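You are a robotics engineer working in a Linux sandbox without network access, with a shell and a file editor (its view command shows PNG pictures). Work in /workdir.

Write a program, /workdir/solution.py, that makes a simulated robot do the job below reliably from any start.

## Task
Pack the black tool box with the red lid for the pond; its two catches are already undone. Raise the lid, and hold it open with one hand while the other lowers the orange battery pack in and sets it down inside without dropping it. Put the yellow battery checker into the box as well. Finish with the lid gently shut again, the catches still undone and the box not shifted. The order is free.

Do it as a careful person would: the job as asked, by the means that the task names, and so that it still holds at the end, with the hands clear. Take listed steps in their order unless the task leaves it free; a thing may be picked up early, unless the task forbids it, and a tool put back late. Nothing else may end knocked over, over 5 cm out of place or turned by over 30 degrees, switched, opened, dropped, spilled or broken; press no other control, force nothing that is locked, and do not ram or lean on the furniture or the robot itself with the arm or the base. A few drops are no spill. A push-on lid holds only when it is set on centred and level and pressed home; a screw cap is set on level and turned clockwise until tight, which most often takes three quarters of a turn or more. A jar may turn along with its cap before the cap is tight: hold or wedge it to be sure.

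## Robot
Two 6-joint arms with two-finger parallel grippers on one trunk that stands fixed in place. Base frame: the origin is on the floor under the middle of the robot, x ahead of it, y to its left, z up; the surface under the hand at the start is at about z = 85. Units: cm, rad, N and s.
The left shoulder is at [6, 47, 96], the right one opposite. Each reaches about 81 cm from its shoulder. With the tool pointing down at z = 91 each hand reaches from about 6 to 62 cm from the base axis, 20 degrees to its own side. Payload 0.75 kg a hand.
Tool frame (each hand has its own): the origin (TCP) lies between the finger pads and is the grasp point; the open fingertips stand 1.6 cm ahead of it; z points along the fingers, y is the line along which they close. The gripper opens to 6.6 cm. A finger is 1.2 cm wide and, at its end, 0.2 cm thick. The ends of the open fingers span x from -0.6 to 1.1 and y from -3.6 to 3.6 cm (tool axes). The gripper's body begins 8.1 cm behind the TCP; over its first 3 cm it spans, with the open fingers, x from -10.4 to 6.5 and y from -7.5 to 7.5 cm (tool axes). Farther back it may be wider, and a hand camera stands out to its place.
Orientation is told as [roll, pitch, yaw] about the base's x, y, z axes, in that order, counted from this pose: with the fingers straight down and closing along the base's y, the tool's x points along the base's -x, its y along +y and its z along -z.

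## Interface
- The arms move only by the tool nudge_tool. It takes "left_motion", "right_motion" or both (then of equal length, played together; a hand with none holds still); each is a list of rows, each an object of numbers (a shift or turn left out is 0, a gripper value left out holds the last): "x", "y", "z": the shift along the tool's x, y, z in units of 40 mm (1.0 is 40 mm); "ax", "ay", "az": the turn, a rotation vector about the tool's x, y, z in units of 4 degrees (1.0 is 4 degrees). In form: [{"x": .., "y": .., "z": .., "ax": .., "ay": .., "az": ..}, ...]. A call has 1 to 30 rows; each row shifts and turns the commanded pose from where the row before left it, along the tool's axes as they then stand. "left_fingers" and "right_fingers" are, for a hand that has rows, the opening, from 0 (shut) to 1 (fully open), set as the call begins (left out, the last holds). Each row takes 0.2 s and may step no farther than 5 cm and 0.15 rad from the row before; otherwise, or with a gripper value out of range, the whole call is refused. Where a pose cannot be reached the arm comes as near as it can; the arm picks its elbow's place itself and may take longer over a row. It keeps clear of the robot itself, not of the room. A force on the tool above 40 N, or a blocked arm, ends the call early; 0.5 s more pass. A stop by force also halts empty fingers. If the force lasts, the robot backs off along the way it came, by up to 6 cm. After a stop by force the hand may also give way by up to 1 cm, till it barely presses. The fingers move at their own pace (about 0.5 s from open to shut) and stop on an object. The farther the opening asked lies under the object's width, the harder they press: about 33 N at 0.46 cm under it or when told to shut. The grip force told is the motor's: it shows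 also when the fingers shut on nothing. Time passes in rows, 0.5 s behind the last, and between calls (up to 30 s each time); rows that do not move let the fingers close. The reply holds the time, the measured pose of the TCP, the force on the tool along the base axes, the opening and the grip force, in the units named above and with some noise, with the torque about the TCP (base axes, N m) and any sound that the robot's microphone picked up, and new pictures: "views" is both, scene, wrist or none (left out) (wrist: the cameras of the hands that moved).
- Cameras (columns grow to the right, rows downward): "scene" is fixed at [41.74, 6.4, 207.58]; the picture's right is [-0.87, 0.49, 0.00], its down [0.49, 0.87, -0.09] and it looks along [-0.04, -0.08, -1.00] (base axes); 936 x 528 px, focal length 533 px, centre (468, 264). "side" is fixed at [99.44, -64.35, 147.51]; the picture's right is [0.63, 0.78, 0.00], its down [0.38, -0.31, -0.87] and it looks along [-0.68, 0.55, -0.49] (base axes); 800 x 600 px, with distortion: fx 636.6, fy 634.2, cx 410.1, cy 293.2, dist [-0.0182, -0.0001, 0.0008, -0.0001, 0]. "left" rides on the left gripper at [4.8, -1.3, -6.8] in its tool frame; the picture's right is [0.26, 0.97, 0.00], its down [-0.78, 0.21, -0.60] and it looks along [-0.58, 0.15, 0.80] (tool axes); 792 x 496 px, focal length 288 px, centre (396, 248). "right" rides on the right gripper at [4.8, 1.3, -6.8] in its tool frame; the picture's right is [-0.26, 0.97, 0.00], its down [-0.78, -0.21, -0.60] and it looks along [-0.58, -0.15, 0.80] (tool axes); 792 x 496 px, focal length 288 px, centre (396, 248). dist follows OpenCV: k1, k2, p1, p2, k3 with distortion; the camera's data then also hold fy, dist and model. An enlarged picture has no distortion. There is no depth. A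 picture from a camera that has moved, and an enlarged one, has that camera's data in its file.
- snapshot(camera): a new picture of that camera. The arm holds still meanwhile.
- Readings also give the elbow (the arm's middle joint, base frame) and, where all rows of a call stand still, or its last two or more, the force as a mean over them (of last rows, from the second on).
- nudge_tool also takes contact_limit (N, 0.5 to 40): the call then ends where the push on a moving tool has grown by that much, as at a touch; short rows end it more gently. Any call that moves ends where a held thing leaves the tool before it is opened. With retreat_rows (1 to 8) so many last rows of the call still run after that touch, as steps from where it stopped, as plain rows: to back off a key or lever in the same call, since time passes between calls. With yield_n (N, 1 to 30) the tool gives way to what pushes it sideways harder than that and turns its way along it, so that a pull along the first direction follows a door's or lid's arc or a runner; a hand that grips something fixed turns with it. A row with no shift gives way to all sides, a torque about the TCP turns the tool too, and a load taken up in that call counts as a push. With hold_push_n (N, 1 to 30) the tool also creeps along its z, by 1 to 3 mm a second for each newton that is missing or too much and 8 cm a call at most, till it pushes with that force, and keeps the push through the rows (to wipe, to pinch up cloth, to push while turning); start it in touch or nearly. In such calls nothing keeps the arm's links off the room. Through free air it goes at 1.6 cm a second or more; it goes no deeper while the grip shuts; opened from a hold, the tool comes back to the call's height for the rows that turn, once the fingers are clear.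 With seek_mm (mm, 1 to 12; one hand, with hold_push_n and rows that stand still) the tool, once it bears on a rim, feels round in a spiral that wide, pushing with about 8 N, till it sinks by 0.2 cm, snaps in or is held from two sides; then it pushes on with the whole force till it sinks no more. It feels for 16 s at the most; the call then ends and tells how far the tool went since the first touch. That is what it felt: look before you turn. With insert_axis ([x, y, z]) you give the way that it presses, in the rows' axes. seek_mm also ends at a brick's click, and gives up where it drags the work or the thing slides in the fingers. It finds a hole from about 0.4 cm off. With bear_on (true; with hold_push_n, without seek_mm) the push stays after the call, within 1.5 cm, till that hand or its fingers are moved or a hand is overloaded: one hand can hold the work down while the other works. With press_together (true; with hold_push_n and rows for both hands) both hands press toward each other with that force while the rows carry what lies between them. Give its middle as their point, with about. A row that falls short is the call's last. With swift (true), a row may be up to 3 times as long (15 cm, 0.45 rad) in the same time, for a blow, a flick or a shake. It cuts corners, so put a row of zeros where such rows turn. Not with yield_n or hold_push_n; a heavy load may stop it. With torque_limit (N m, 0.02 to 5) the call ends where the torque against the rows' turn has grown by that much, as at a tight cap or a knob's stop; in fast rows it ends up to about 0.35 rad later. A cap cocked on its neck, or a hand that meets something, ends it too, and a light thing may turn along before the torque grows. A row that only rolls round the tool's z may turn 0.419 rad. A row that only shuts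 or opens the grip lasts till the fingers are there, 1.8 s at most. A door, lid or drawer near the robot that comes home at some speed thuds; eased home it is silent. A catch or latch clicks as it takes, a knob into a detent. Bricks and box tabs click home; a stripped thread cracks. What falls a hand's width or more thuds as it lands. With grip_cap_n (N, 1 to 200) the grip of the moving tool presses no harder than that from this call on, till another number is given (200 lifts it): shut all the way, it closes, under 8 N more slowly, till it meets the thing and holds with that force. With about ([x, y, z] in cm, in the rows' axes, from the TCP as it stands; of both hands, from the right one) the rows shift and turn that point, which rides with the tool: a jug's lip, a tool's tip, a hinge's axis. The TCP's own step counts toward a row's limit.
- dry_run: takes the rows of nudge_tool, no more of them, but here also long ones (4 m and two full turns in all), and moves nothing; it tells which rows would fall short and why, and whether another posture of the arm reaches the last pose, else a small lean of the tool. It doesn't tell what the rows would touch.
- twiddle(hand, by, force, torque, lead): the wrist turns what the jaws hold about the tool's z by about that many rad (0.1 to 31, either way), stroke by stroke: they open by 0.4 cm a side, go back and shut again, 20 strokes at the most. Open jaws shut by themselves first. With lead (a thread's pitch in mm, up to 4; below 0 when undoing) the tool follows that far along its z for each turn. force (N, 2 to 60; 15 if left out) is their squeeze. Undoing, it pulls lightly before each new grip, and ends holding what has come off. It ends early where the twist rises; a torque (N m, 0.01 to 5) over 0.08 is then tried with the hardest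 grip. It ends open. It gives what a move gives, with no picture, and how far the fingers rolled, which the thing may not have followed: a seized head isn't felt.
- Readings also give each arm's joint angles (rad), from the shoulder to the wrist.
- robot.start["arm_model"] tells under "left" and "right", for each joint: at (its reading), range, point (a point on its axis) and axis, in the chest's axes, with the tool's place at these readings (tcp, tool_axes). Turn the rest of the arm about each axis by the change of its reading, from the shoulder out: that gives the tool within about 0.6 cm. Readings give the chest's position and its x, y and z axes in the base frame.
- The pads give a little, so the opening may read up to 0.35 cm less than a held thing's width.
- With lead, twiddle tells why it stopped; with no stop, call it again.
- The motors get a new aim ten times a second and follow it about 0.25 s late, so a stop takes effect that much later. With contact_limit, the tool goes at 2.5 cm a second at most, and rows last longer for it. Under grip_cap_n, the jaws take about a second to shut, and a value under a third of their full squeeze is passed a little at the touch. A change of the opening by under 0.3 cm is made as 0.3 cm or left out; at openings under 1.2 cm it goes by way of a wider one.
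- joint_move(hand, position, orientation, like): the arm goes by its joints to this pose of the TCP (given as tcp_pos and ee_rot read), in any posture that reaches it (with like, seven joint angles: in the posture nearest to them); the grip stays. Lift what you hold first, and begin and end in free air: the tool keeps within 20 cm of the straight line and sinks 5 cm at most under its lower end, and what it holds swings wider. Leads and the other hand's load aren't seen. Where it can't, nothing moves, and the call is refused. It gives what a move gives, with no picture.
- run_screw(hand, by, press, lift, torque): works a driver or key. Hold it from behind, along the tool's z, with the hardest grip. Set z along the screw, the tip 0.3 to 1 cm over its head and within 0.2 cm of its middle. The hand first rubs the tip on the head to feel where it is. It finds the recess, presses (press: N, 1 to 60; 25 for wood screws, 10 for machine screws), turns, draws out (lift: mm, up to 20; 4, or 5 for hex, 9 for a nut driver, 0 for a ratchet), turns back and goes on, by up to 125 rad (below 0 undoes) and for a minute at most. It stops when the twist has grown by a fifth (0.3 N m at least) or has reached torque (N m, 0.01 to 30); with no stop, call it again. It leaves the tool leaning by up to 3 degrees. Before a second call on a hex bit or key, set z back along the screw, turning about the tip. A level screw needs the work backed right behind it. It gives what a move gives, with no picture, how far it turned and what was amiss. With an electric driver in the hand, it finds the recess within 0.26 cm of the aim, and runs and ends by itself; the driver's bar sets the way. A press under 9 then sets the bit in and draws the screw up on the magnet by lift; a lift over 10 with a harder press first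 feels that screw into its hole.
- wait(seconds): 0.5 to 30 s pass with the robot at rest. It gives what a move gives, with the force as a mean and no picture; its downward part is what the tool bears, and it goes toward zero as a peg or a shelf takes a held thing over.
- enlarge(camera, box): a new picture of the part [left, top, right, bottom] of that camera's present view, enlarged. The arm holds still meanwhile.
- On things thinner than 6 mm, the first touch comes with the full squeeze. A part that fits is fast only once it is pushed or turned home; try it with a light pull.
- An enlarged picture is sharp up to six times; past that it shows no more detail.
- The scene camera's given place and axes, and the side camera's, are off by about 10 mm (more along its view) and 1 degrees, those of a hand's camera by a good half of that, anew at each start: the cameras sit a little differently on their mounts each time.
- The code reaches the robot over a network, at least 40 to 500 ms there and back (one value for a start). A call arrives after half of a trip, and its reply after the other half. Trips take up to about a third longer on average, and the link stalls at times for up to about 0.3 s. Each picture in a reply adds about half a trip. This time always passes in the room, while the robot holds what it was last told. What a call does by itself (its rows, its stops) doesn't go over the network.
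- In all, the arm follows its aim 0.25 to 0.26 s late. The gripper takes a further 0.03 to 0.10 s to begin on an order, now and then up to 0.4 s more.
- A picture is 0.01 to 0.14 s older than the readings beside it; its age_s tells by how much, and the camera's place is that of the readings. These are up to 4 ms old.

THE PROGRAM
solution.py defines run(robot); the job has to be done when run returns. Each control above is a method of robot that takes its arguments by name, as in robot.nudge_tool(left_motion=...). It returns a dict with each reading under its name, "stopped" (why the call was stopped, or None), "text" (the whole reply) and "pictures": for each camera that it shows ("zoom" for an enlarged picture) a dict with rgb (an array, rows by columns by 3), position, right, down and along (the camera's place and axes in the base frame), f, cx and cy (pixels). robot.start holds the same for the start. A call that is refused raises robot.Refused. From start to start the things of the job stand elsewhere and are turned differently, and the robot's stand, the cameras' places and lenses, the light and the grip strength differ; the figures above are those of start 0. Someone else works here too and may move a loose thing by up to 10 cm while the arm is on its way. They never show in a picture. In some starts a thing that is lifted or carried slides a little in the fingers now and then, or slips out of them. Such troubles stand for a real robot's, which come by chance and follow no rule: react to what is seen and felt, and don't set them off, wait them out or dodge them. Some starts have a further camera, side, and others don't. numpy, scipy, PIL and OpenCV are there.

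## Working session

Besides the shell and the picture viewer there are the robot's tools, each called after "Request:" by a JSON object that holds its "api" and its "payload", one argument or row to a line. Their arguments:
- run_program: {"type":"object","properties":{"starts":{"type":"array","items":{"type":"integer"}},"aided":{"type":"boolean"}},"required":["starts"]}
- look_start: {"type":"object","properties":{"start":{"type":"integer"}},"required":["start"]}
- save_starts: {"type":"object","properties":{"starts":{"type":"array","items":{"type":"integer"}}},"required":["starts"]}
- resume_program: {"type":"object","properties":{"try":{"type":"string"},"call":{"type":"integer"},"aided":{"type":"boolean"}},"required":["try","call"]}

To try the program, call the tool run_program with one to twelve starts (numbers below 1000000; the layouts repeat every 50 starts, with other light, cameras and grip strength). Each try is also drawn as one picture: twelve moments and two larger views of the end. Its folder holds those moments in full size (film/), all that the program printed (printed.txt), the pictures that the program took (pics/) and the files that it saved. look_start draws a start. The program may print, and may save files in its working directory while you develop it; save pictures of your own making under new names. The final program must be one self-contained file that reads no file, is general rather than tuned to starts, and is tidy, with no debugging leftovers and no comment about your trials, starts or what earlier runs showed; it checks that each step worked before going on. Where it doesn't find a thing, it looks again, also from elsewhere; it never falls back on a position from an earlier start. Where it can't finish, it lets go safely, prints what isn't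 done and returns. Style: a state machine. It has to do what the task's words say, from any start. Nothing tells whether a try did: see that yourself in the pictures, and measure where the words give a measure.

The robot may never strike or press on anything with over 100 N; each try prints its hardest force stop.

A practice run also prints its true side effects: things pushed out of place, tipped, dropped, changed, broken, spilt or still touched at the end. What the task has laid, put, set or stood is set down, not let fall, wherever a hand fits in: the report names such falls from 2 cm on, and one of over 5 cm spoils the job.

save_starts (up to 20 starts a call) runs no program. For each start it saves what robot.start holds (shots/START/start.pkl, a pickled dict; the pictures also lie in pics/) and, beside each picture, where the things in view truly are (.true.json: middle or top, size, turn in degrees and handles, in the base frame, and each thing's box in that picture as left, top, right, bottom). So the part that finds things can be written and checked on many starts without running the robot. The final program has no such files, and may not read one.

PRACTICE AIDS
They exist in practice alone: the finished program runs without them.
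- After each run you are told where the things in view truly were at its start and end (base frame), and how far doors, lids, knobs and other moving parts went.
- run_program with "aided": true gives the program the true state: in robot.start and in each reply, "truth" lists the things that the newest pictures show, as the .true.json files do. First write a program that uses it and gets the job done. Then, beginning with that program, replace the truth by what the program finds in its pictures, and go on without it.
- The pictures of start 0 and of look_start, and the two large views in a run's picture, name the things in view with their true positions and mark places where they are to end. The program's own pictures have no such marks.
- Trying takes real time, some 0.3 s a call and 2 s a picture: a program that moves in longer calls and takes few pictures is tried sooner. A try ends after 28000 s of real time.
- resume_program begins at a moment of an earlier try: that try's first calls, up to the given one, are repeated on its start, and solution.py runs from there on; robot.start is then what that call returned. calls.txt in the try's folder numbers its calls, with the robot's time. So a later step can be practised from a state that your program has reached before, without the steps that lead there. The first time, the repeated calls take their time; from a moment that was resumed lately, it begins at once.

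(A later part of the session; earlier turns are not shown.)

View /workdir/runs/030_start40/film.png

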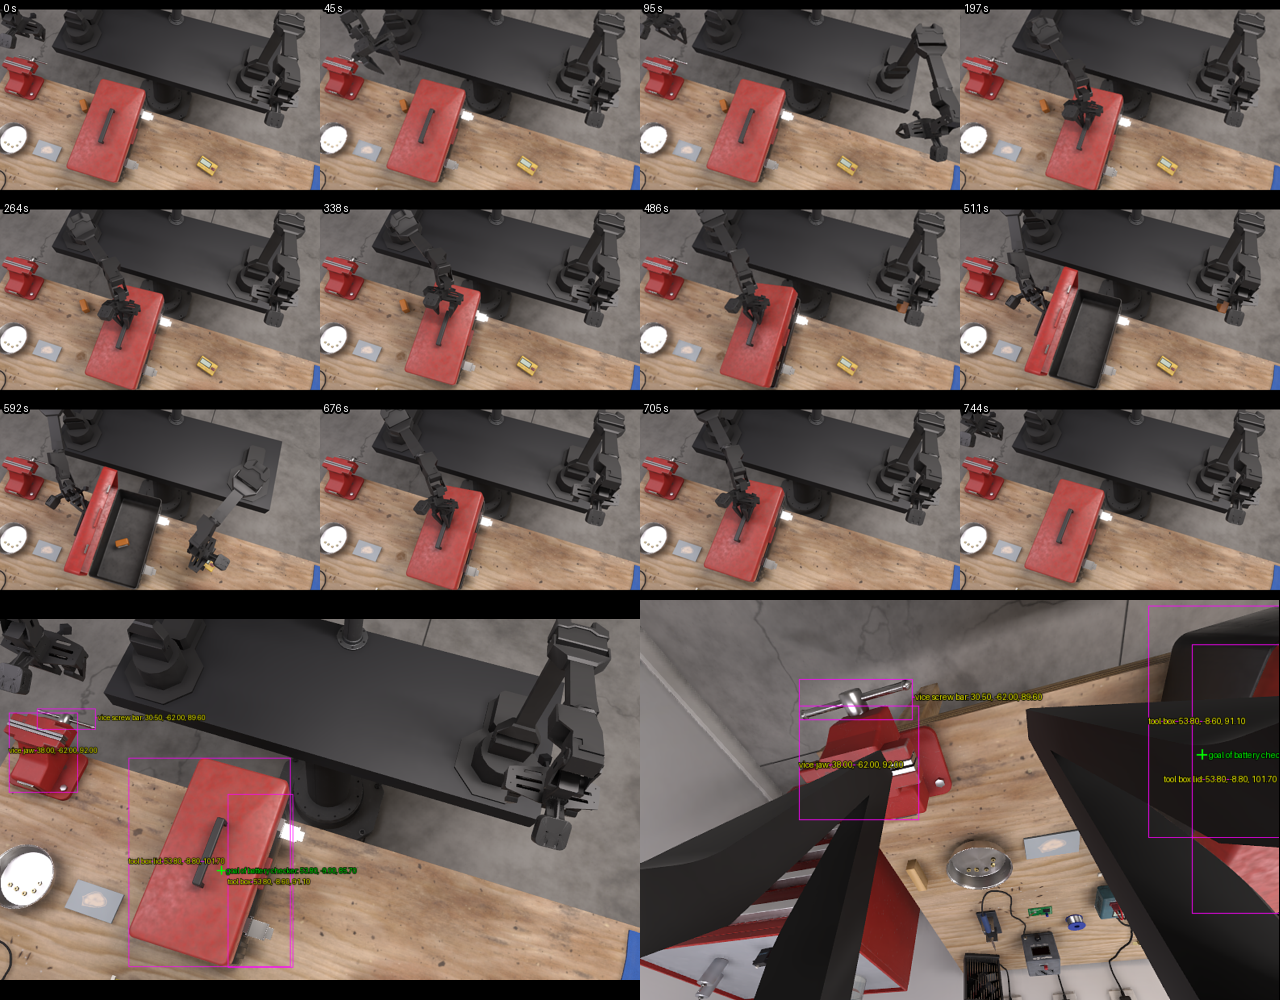

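View /workdir/runs/030_start42/film.png

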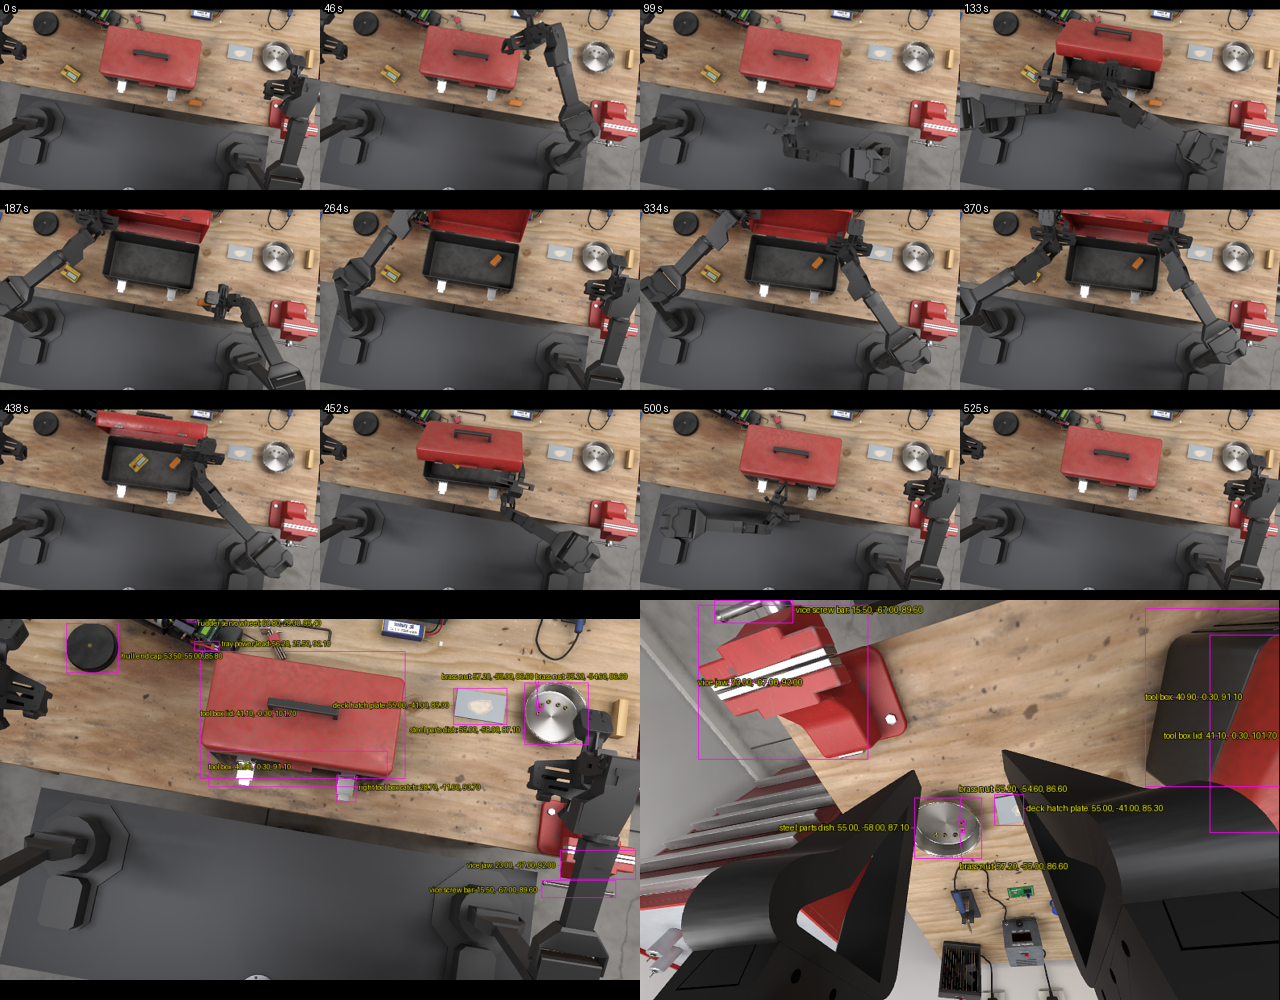

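View /workdir/runs/030_start45/film.png

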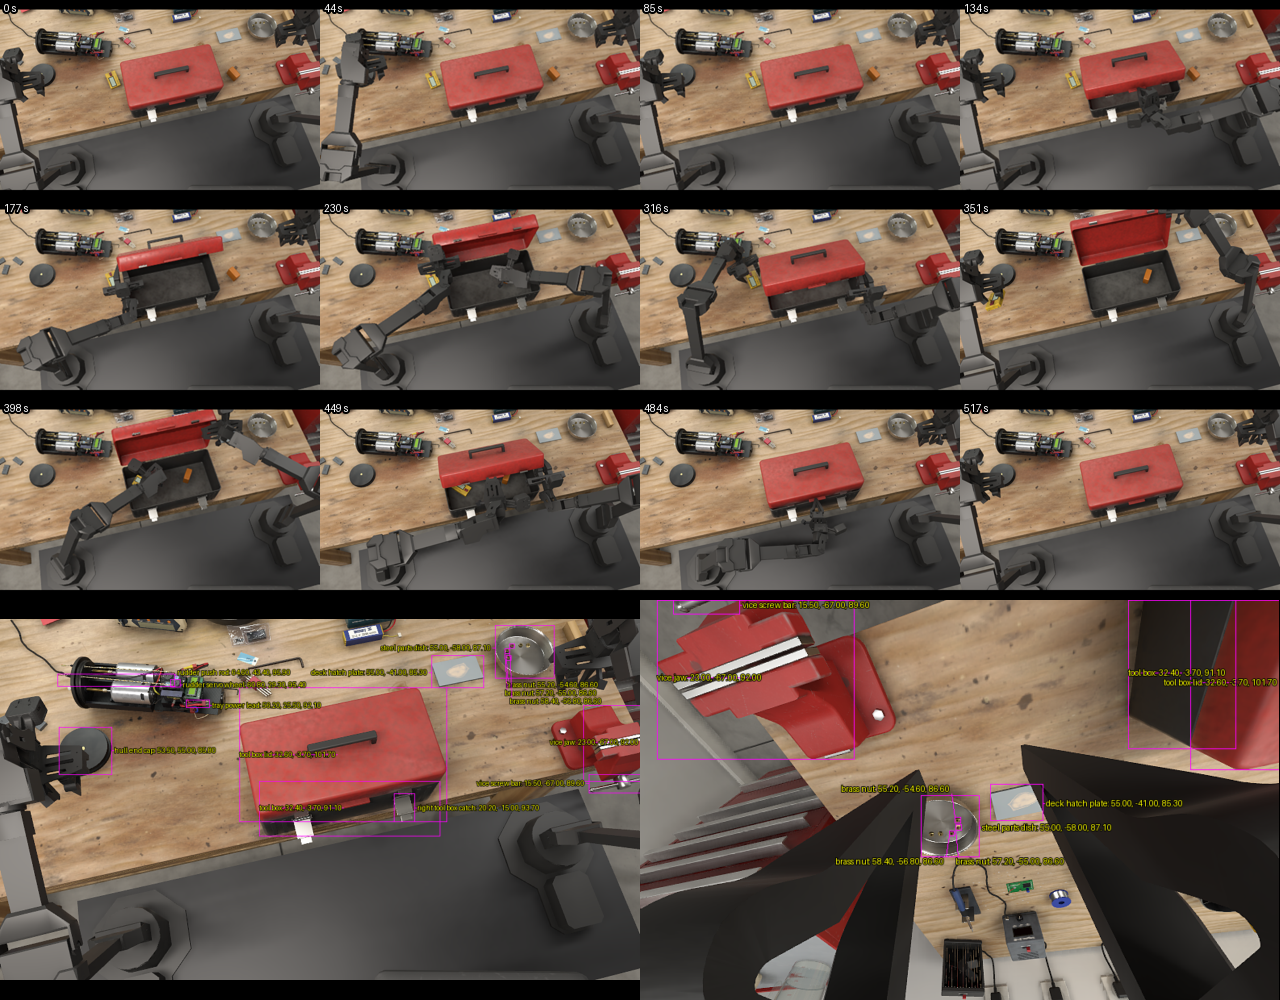

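```bash
cd /workdir && md5sum solution.py dev/bak/solution_030.py && wc -l solution.py && ls && ls -d */ | head -50; ls tries 2>/dev/null | tail -20
```

```text
332023a8ed3d1180a0bba94b668aa188  solution.py
332023a8ed3d1180a0bba94b668aa188  dev/bak/solution_030.py
1923 solution.py
dev
pics
runs
shots
solution.py
start0
dev/
pics/
runs/
shots/
start0/
```

```bash
cd /workdir && ls runs | tail -8; ls runs/030* | head -40; for d in runs/030*/*/; do echo "== $d"; ls $d | head; done 2>/dev/null | head -60
```

```text
030_start42
030_start43
030_start44
030_start45
030_start46
030_start47
030_start48
030_start49
runs/030_start40:
calls.txt
film
film.png
pics
printed.txt
solution.py

runs/030_start41:
calls.txt
film
film.png
pics
printed.txt
solution.py

runs/030_start42:
calls.txt
film
film.png
pics
printed.txt
solution.py

runs/030_start43:
calls.txt
film
film.png
pics
printed.txt
solution.py

runs/030_start44:
calls.txt
film
film.png
pics
printed.txt
solution.py

== runs/030_start40/film/
00_0s.png
01_45s.png
02_95s.png
03_197s.png
04_264s.png
05_338s.png
06_486s.png
07_511s.png
08_592s.png
09_676s.png
== runs/030_start40/pics/
000_left.json
000_left.png
000_right.json
000_right.png
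000_scene.json
000_scene.png
000_side.json
000_side.png
001_scene.json
001_scene.png
== runs/030_start41/film/
00_0s.png
01_28s.png
02_55s.png
03_89s.png
04_121s.png
05_155s.png
06_180s.png
07_236s.png
08_320s.png
09_378s.png
== runs/030_start41/pics/
000_left.json
000_left.png
000_right.json
000_right.png
000_scene.json
000_scene.png
000_side.json
000_side.png
001_scene.json
001_scene.png
== runs/030_start42/film/
00_0s.png
01_46s.png
02_99s.png
03_133s.png
04_187s.png
05_264s.png
06_334s.png
07_370s.png
08_438s.png
09_452s.png
== runs/030_start42/pics/
000_left.json
000_left.png
000_right.json
000_right.png
```

View /workdir/runs/030_start41/film.png

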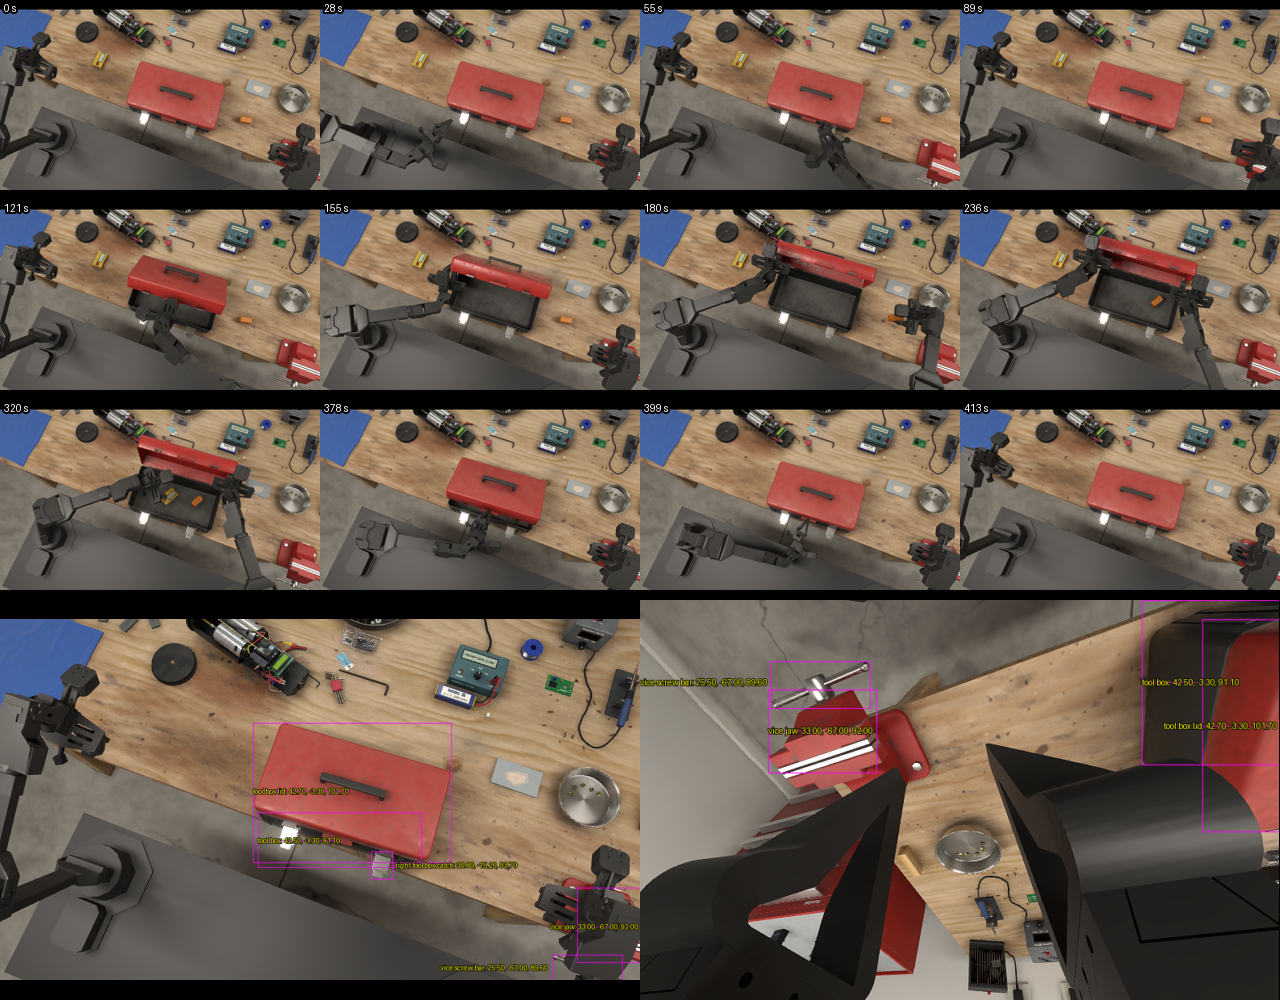

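```bash
cd /workdir && for s in 40 41 42 43 44 45 46 47 48 49; do echo "== $s"; cat runs/030_start$s/printed.txt | cut -c1-220 | head -20; tail -1 runs/030_start$s/calls.txt | cut -c1-160; cmp runs/030_start$s/solution.py solution.py; done
```

```text
== 40
Setback: stopped in row 2 (right hand): the force on the tool passed its limit at 40 N (the readings are from after the stop); the commanded pose is now the measured one
Setback: stopped in row 3 (right hand): the force on the tool passed its limit at 40 N (the readings are from after the stop); the commanded pose is now the measured one
Setback: stopped in row 5 (right hand): the force on the tool passed its limit at 40 N (the readings are from after the stop); the commanded pose is now the measured one
Setback: stopped in row 30 (right hand): the force on the tool passed its limit at 40 N (the readings are from after the stop); the commanded pose is now the measured one
Setback: stopped in row 2 (right hand): the force on the tool passed its limit at 40 N (the readings are from after the stop); the commanded pose is now the measured one
Setback: stopped in row 25 (right hand): the force on the tool passed its limit at 40 N (the readings are from after the stop); the commanded pose is now the measured one
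Setback: stopped in row 12 (right hand): the force on the tool passed its limit at 40 N (the readings are from after the stop); the commanded pose is now the measured one
The box is packed and shut.
336 743.6 s enlarge
== 41
Setback: the checker isn't where it was
The box is packed and shut.
224 412.5 s enlarge
== 42
Setback: the right hand missed the lid's side
Setback: the right hand missed the lid's side
Setback: the right hand missed the lid's side
The box is packed and shut.
327 524.5 s enlarge
== 43
The box is packed and shut.
264 432.2 s enlarge
== 44
The box is packed and shut.
256 451.3 s enlarge
== 45
The box is packed and shut.
288 516.7 s enlarge
== 46
The box is packed and shut.
255 480.6 s enlarge
== 47
The box is packed and shut.
234 421.4 s enlarge
== 48
Setback: the checker isn't where it was
The box is packed and shut.
236 450.3 s enlarge
== 49
The box is packed and shut.
234 397.4 s enlarge
```

```bash
cd /workdir && python3 - <<'E'
from PIL import Image
for name, ss in (('a',(43,44,46)),('b',(47,48,49))):
    ims=[Image.open(f'runs/030_start{s}/film.png').crop((0,0,1280,600)) for s in ss]
    o=Image.new('RGB',(1280,1800))
    for i,im in enumerate(ims): o.paste(im,(0,600*i))
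    o.save(f'/tmp/rest_{name}.png')
E
```

```text
(no output)
```

View /tmp/rest_a.png

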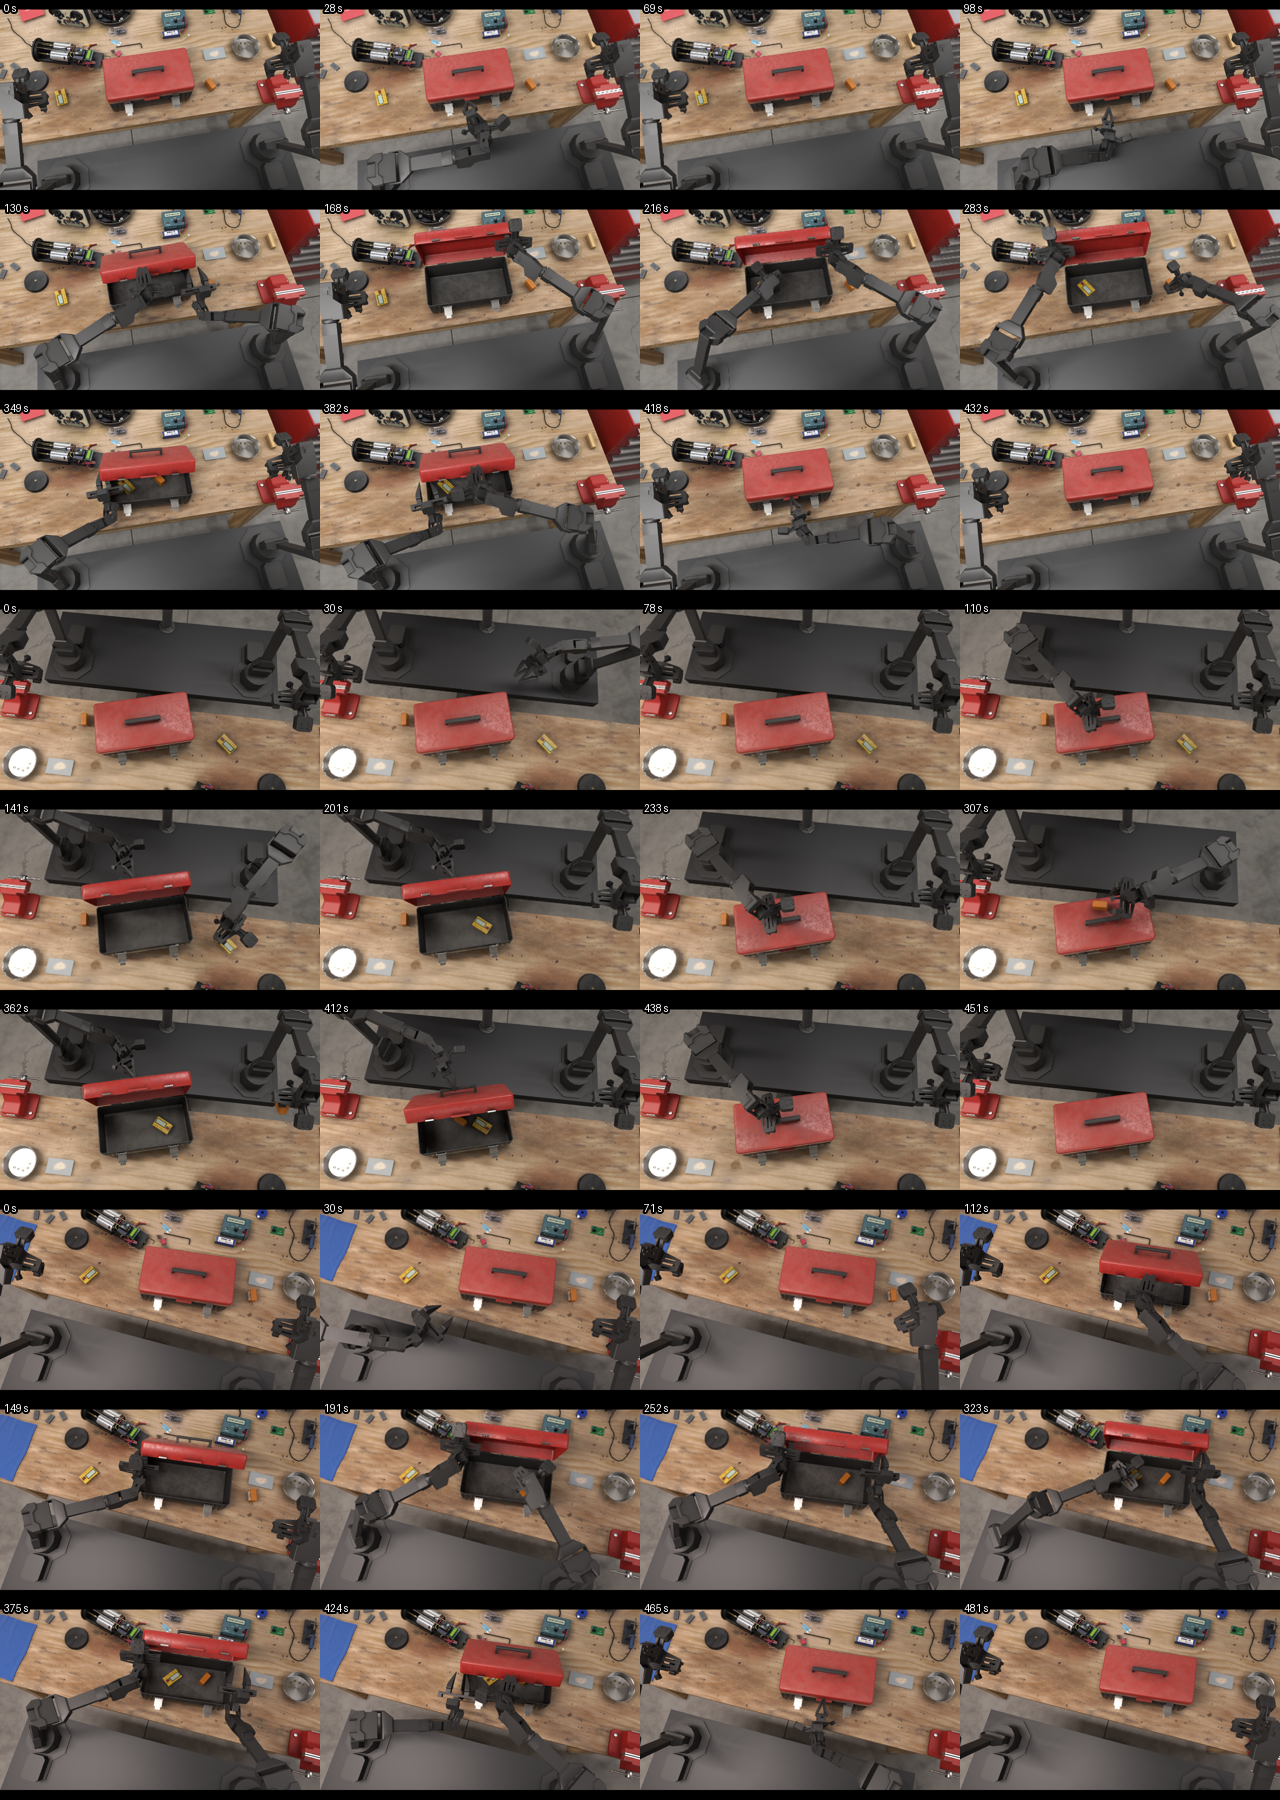

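View /tmp/rest_b.png

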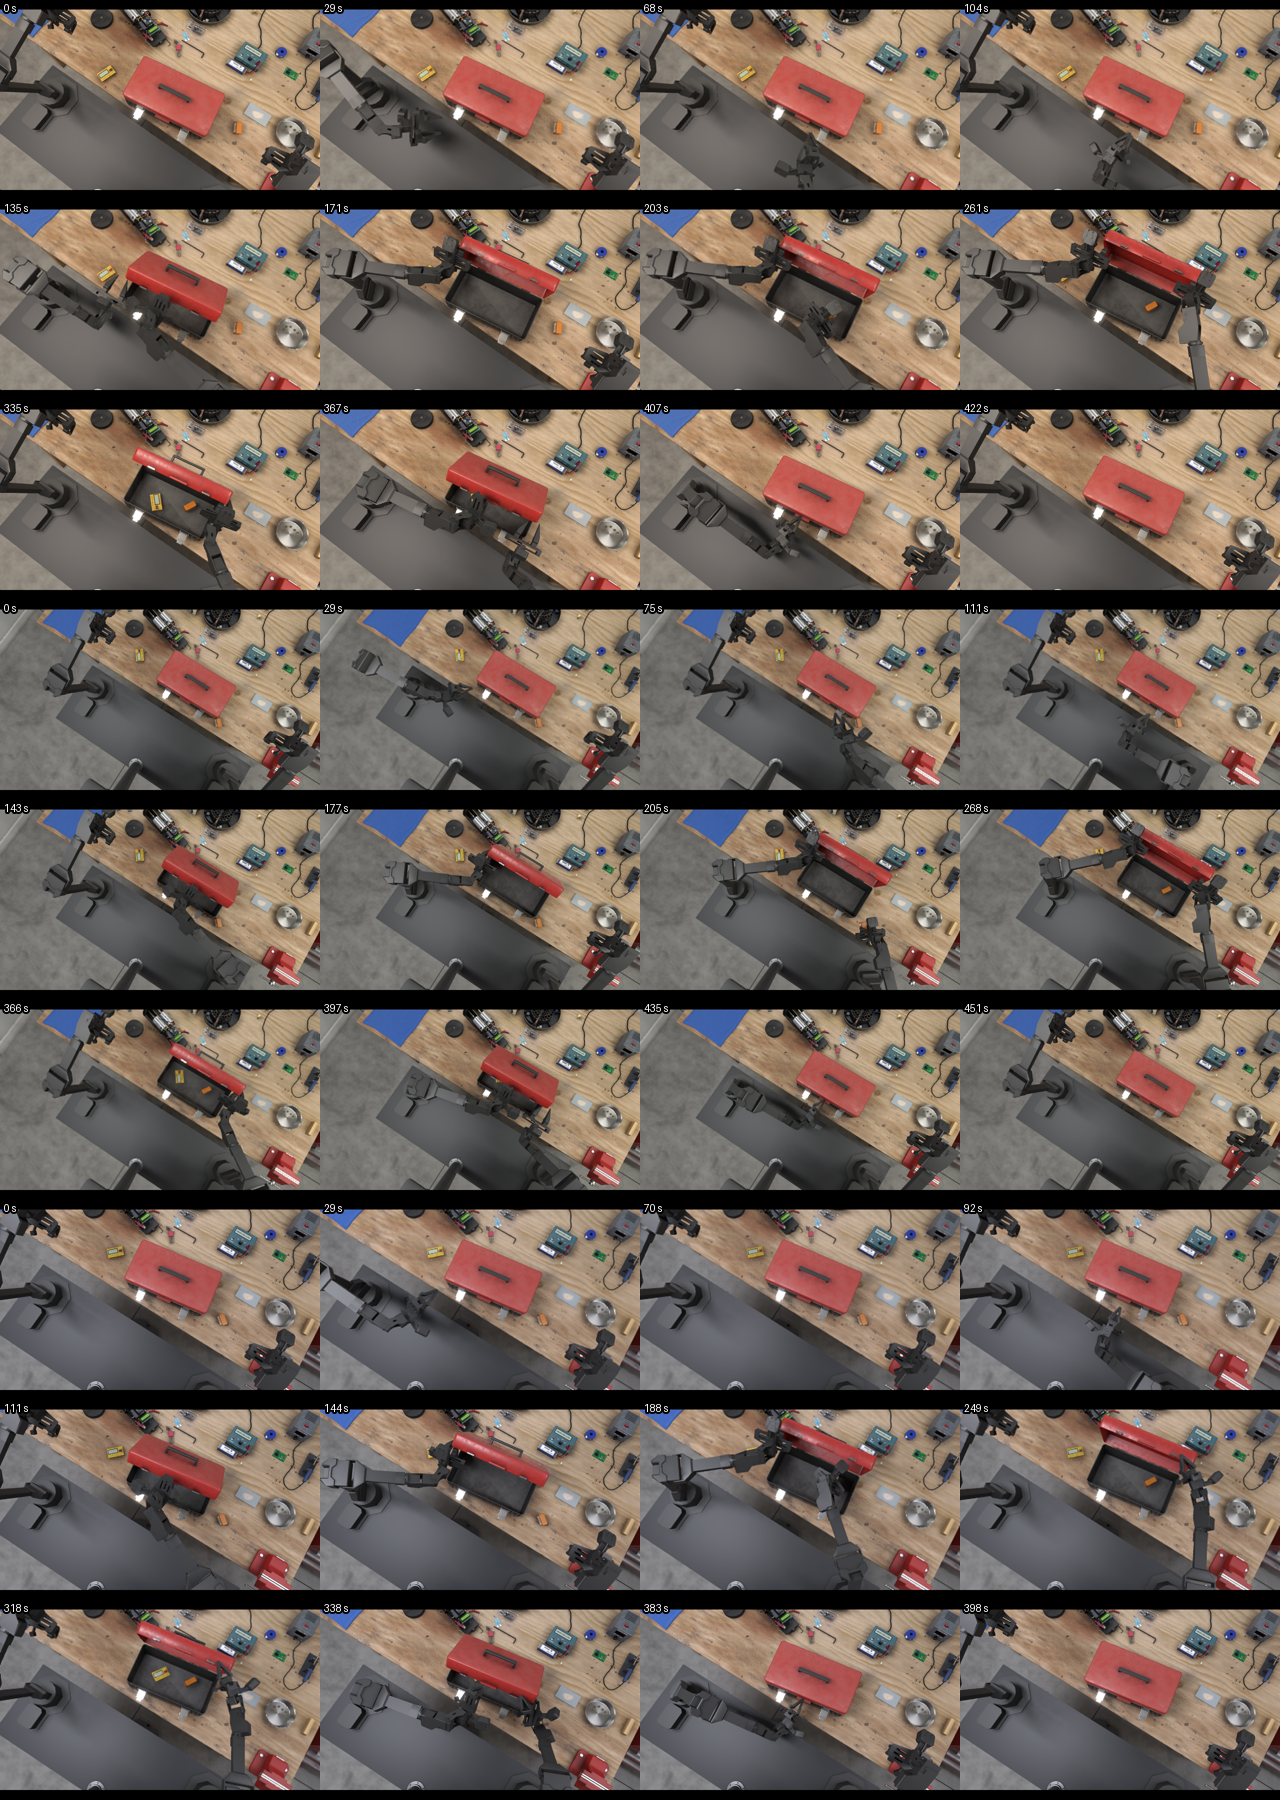

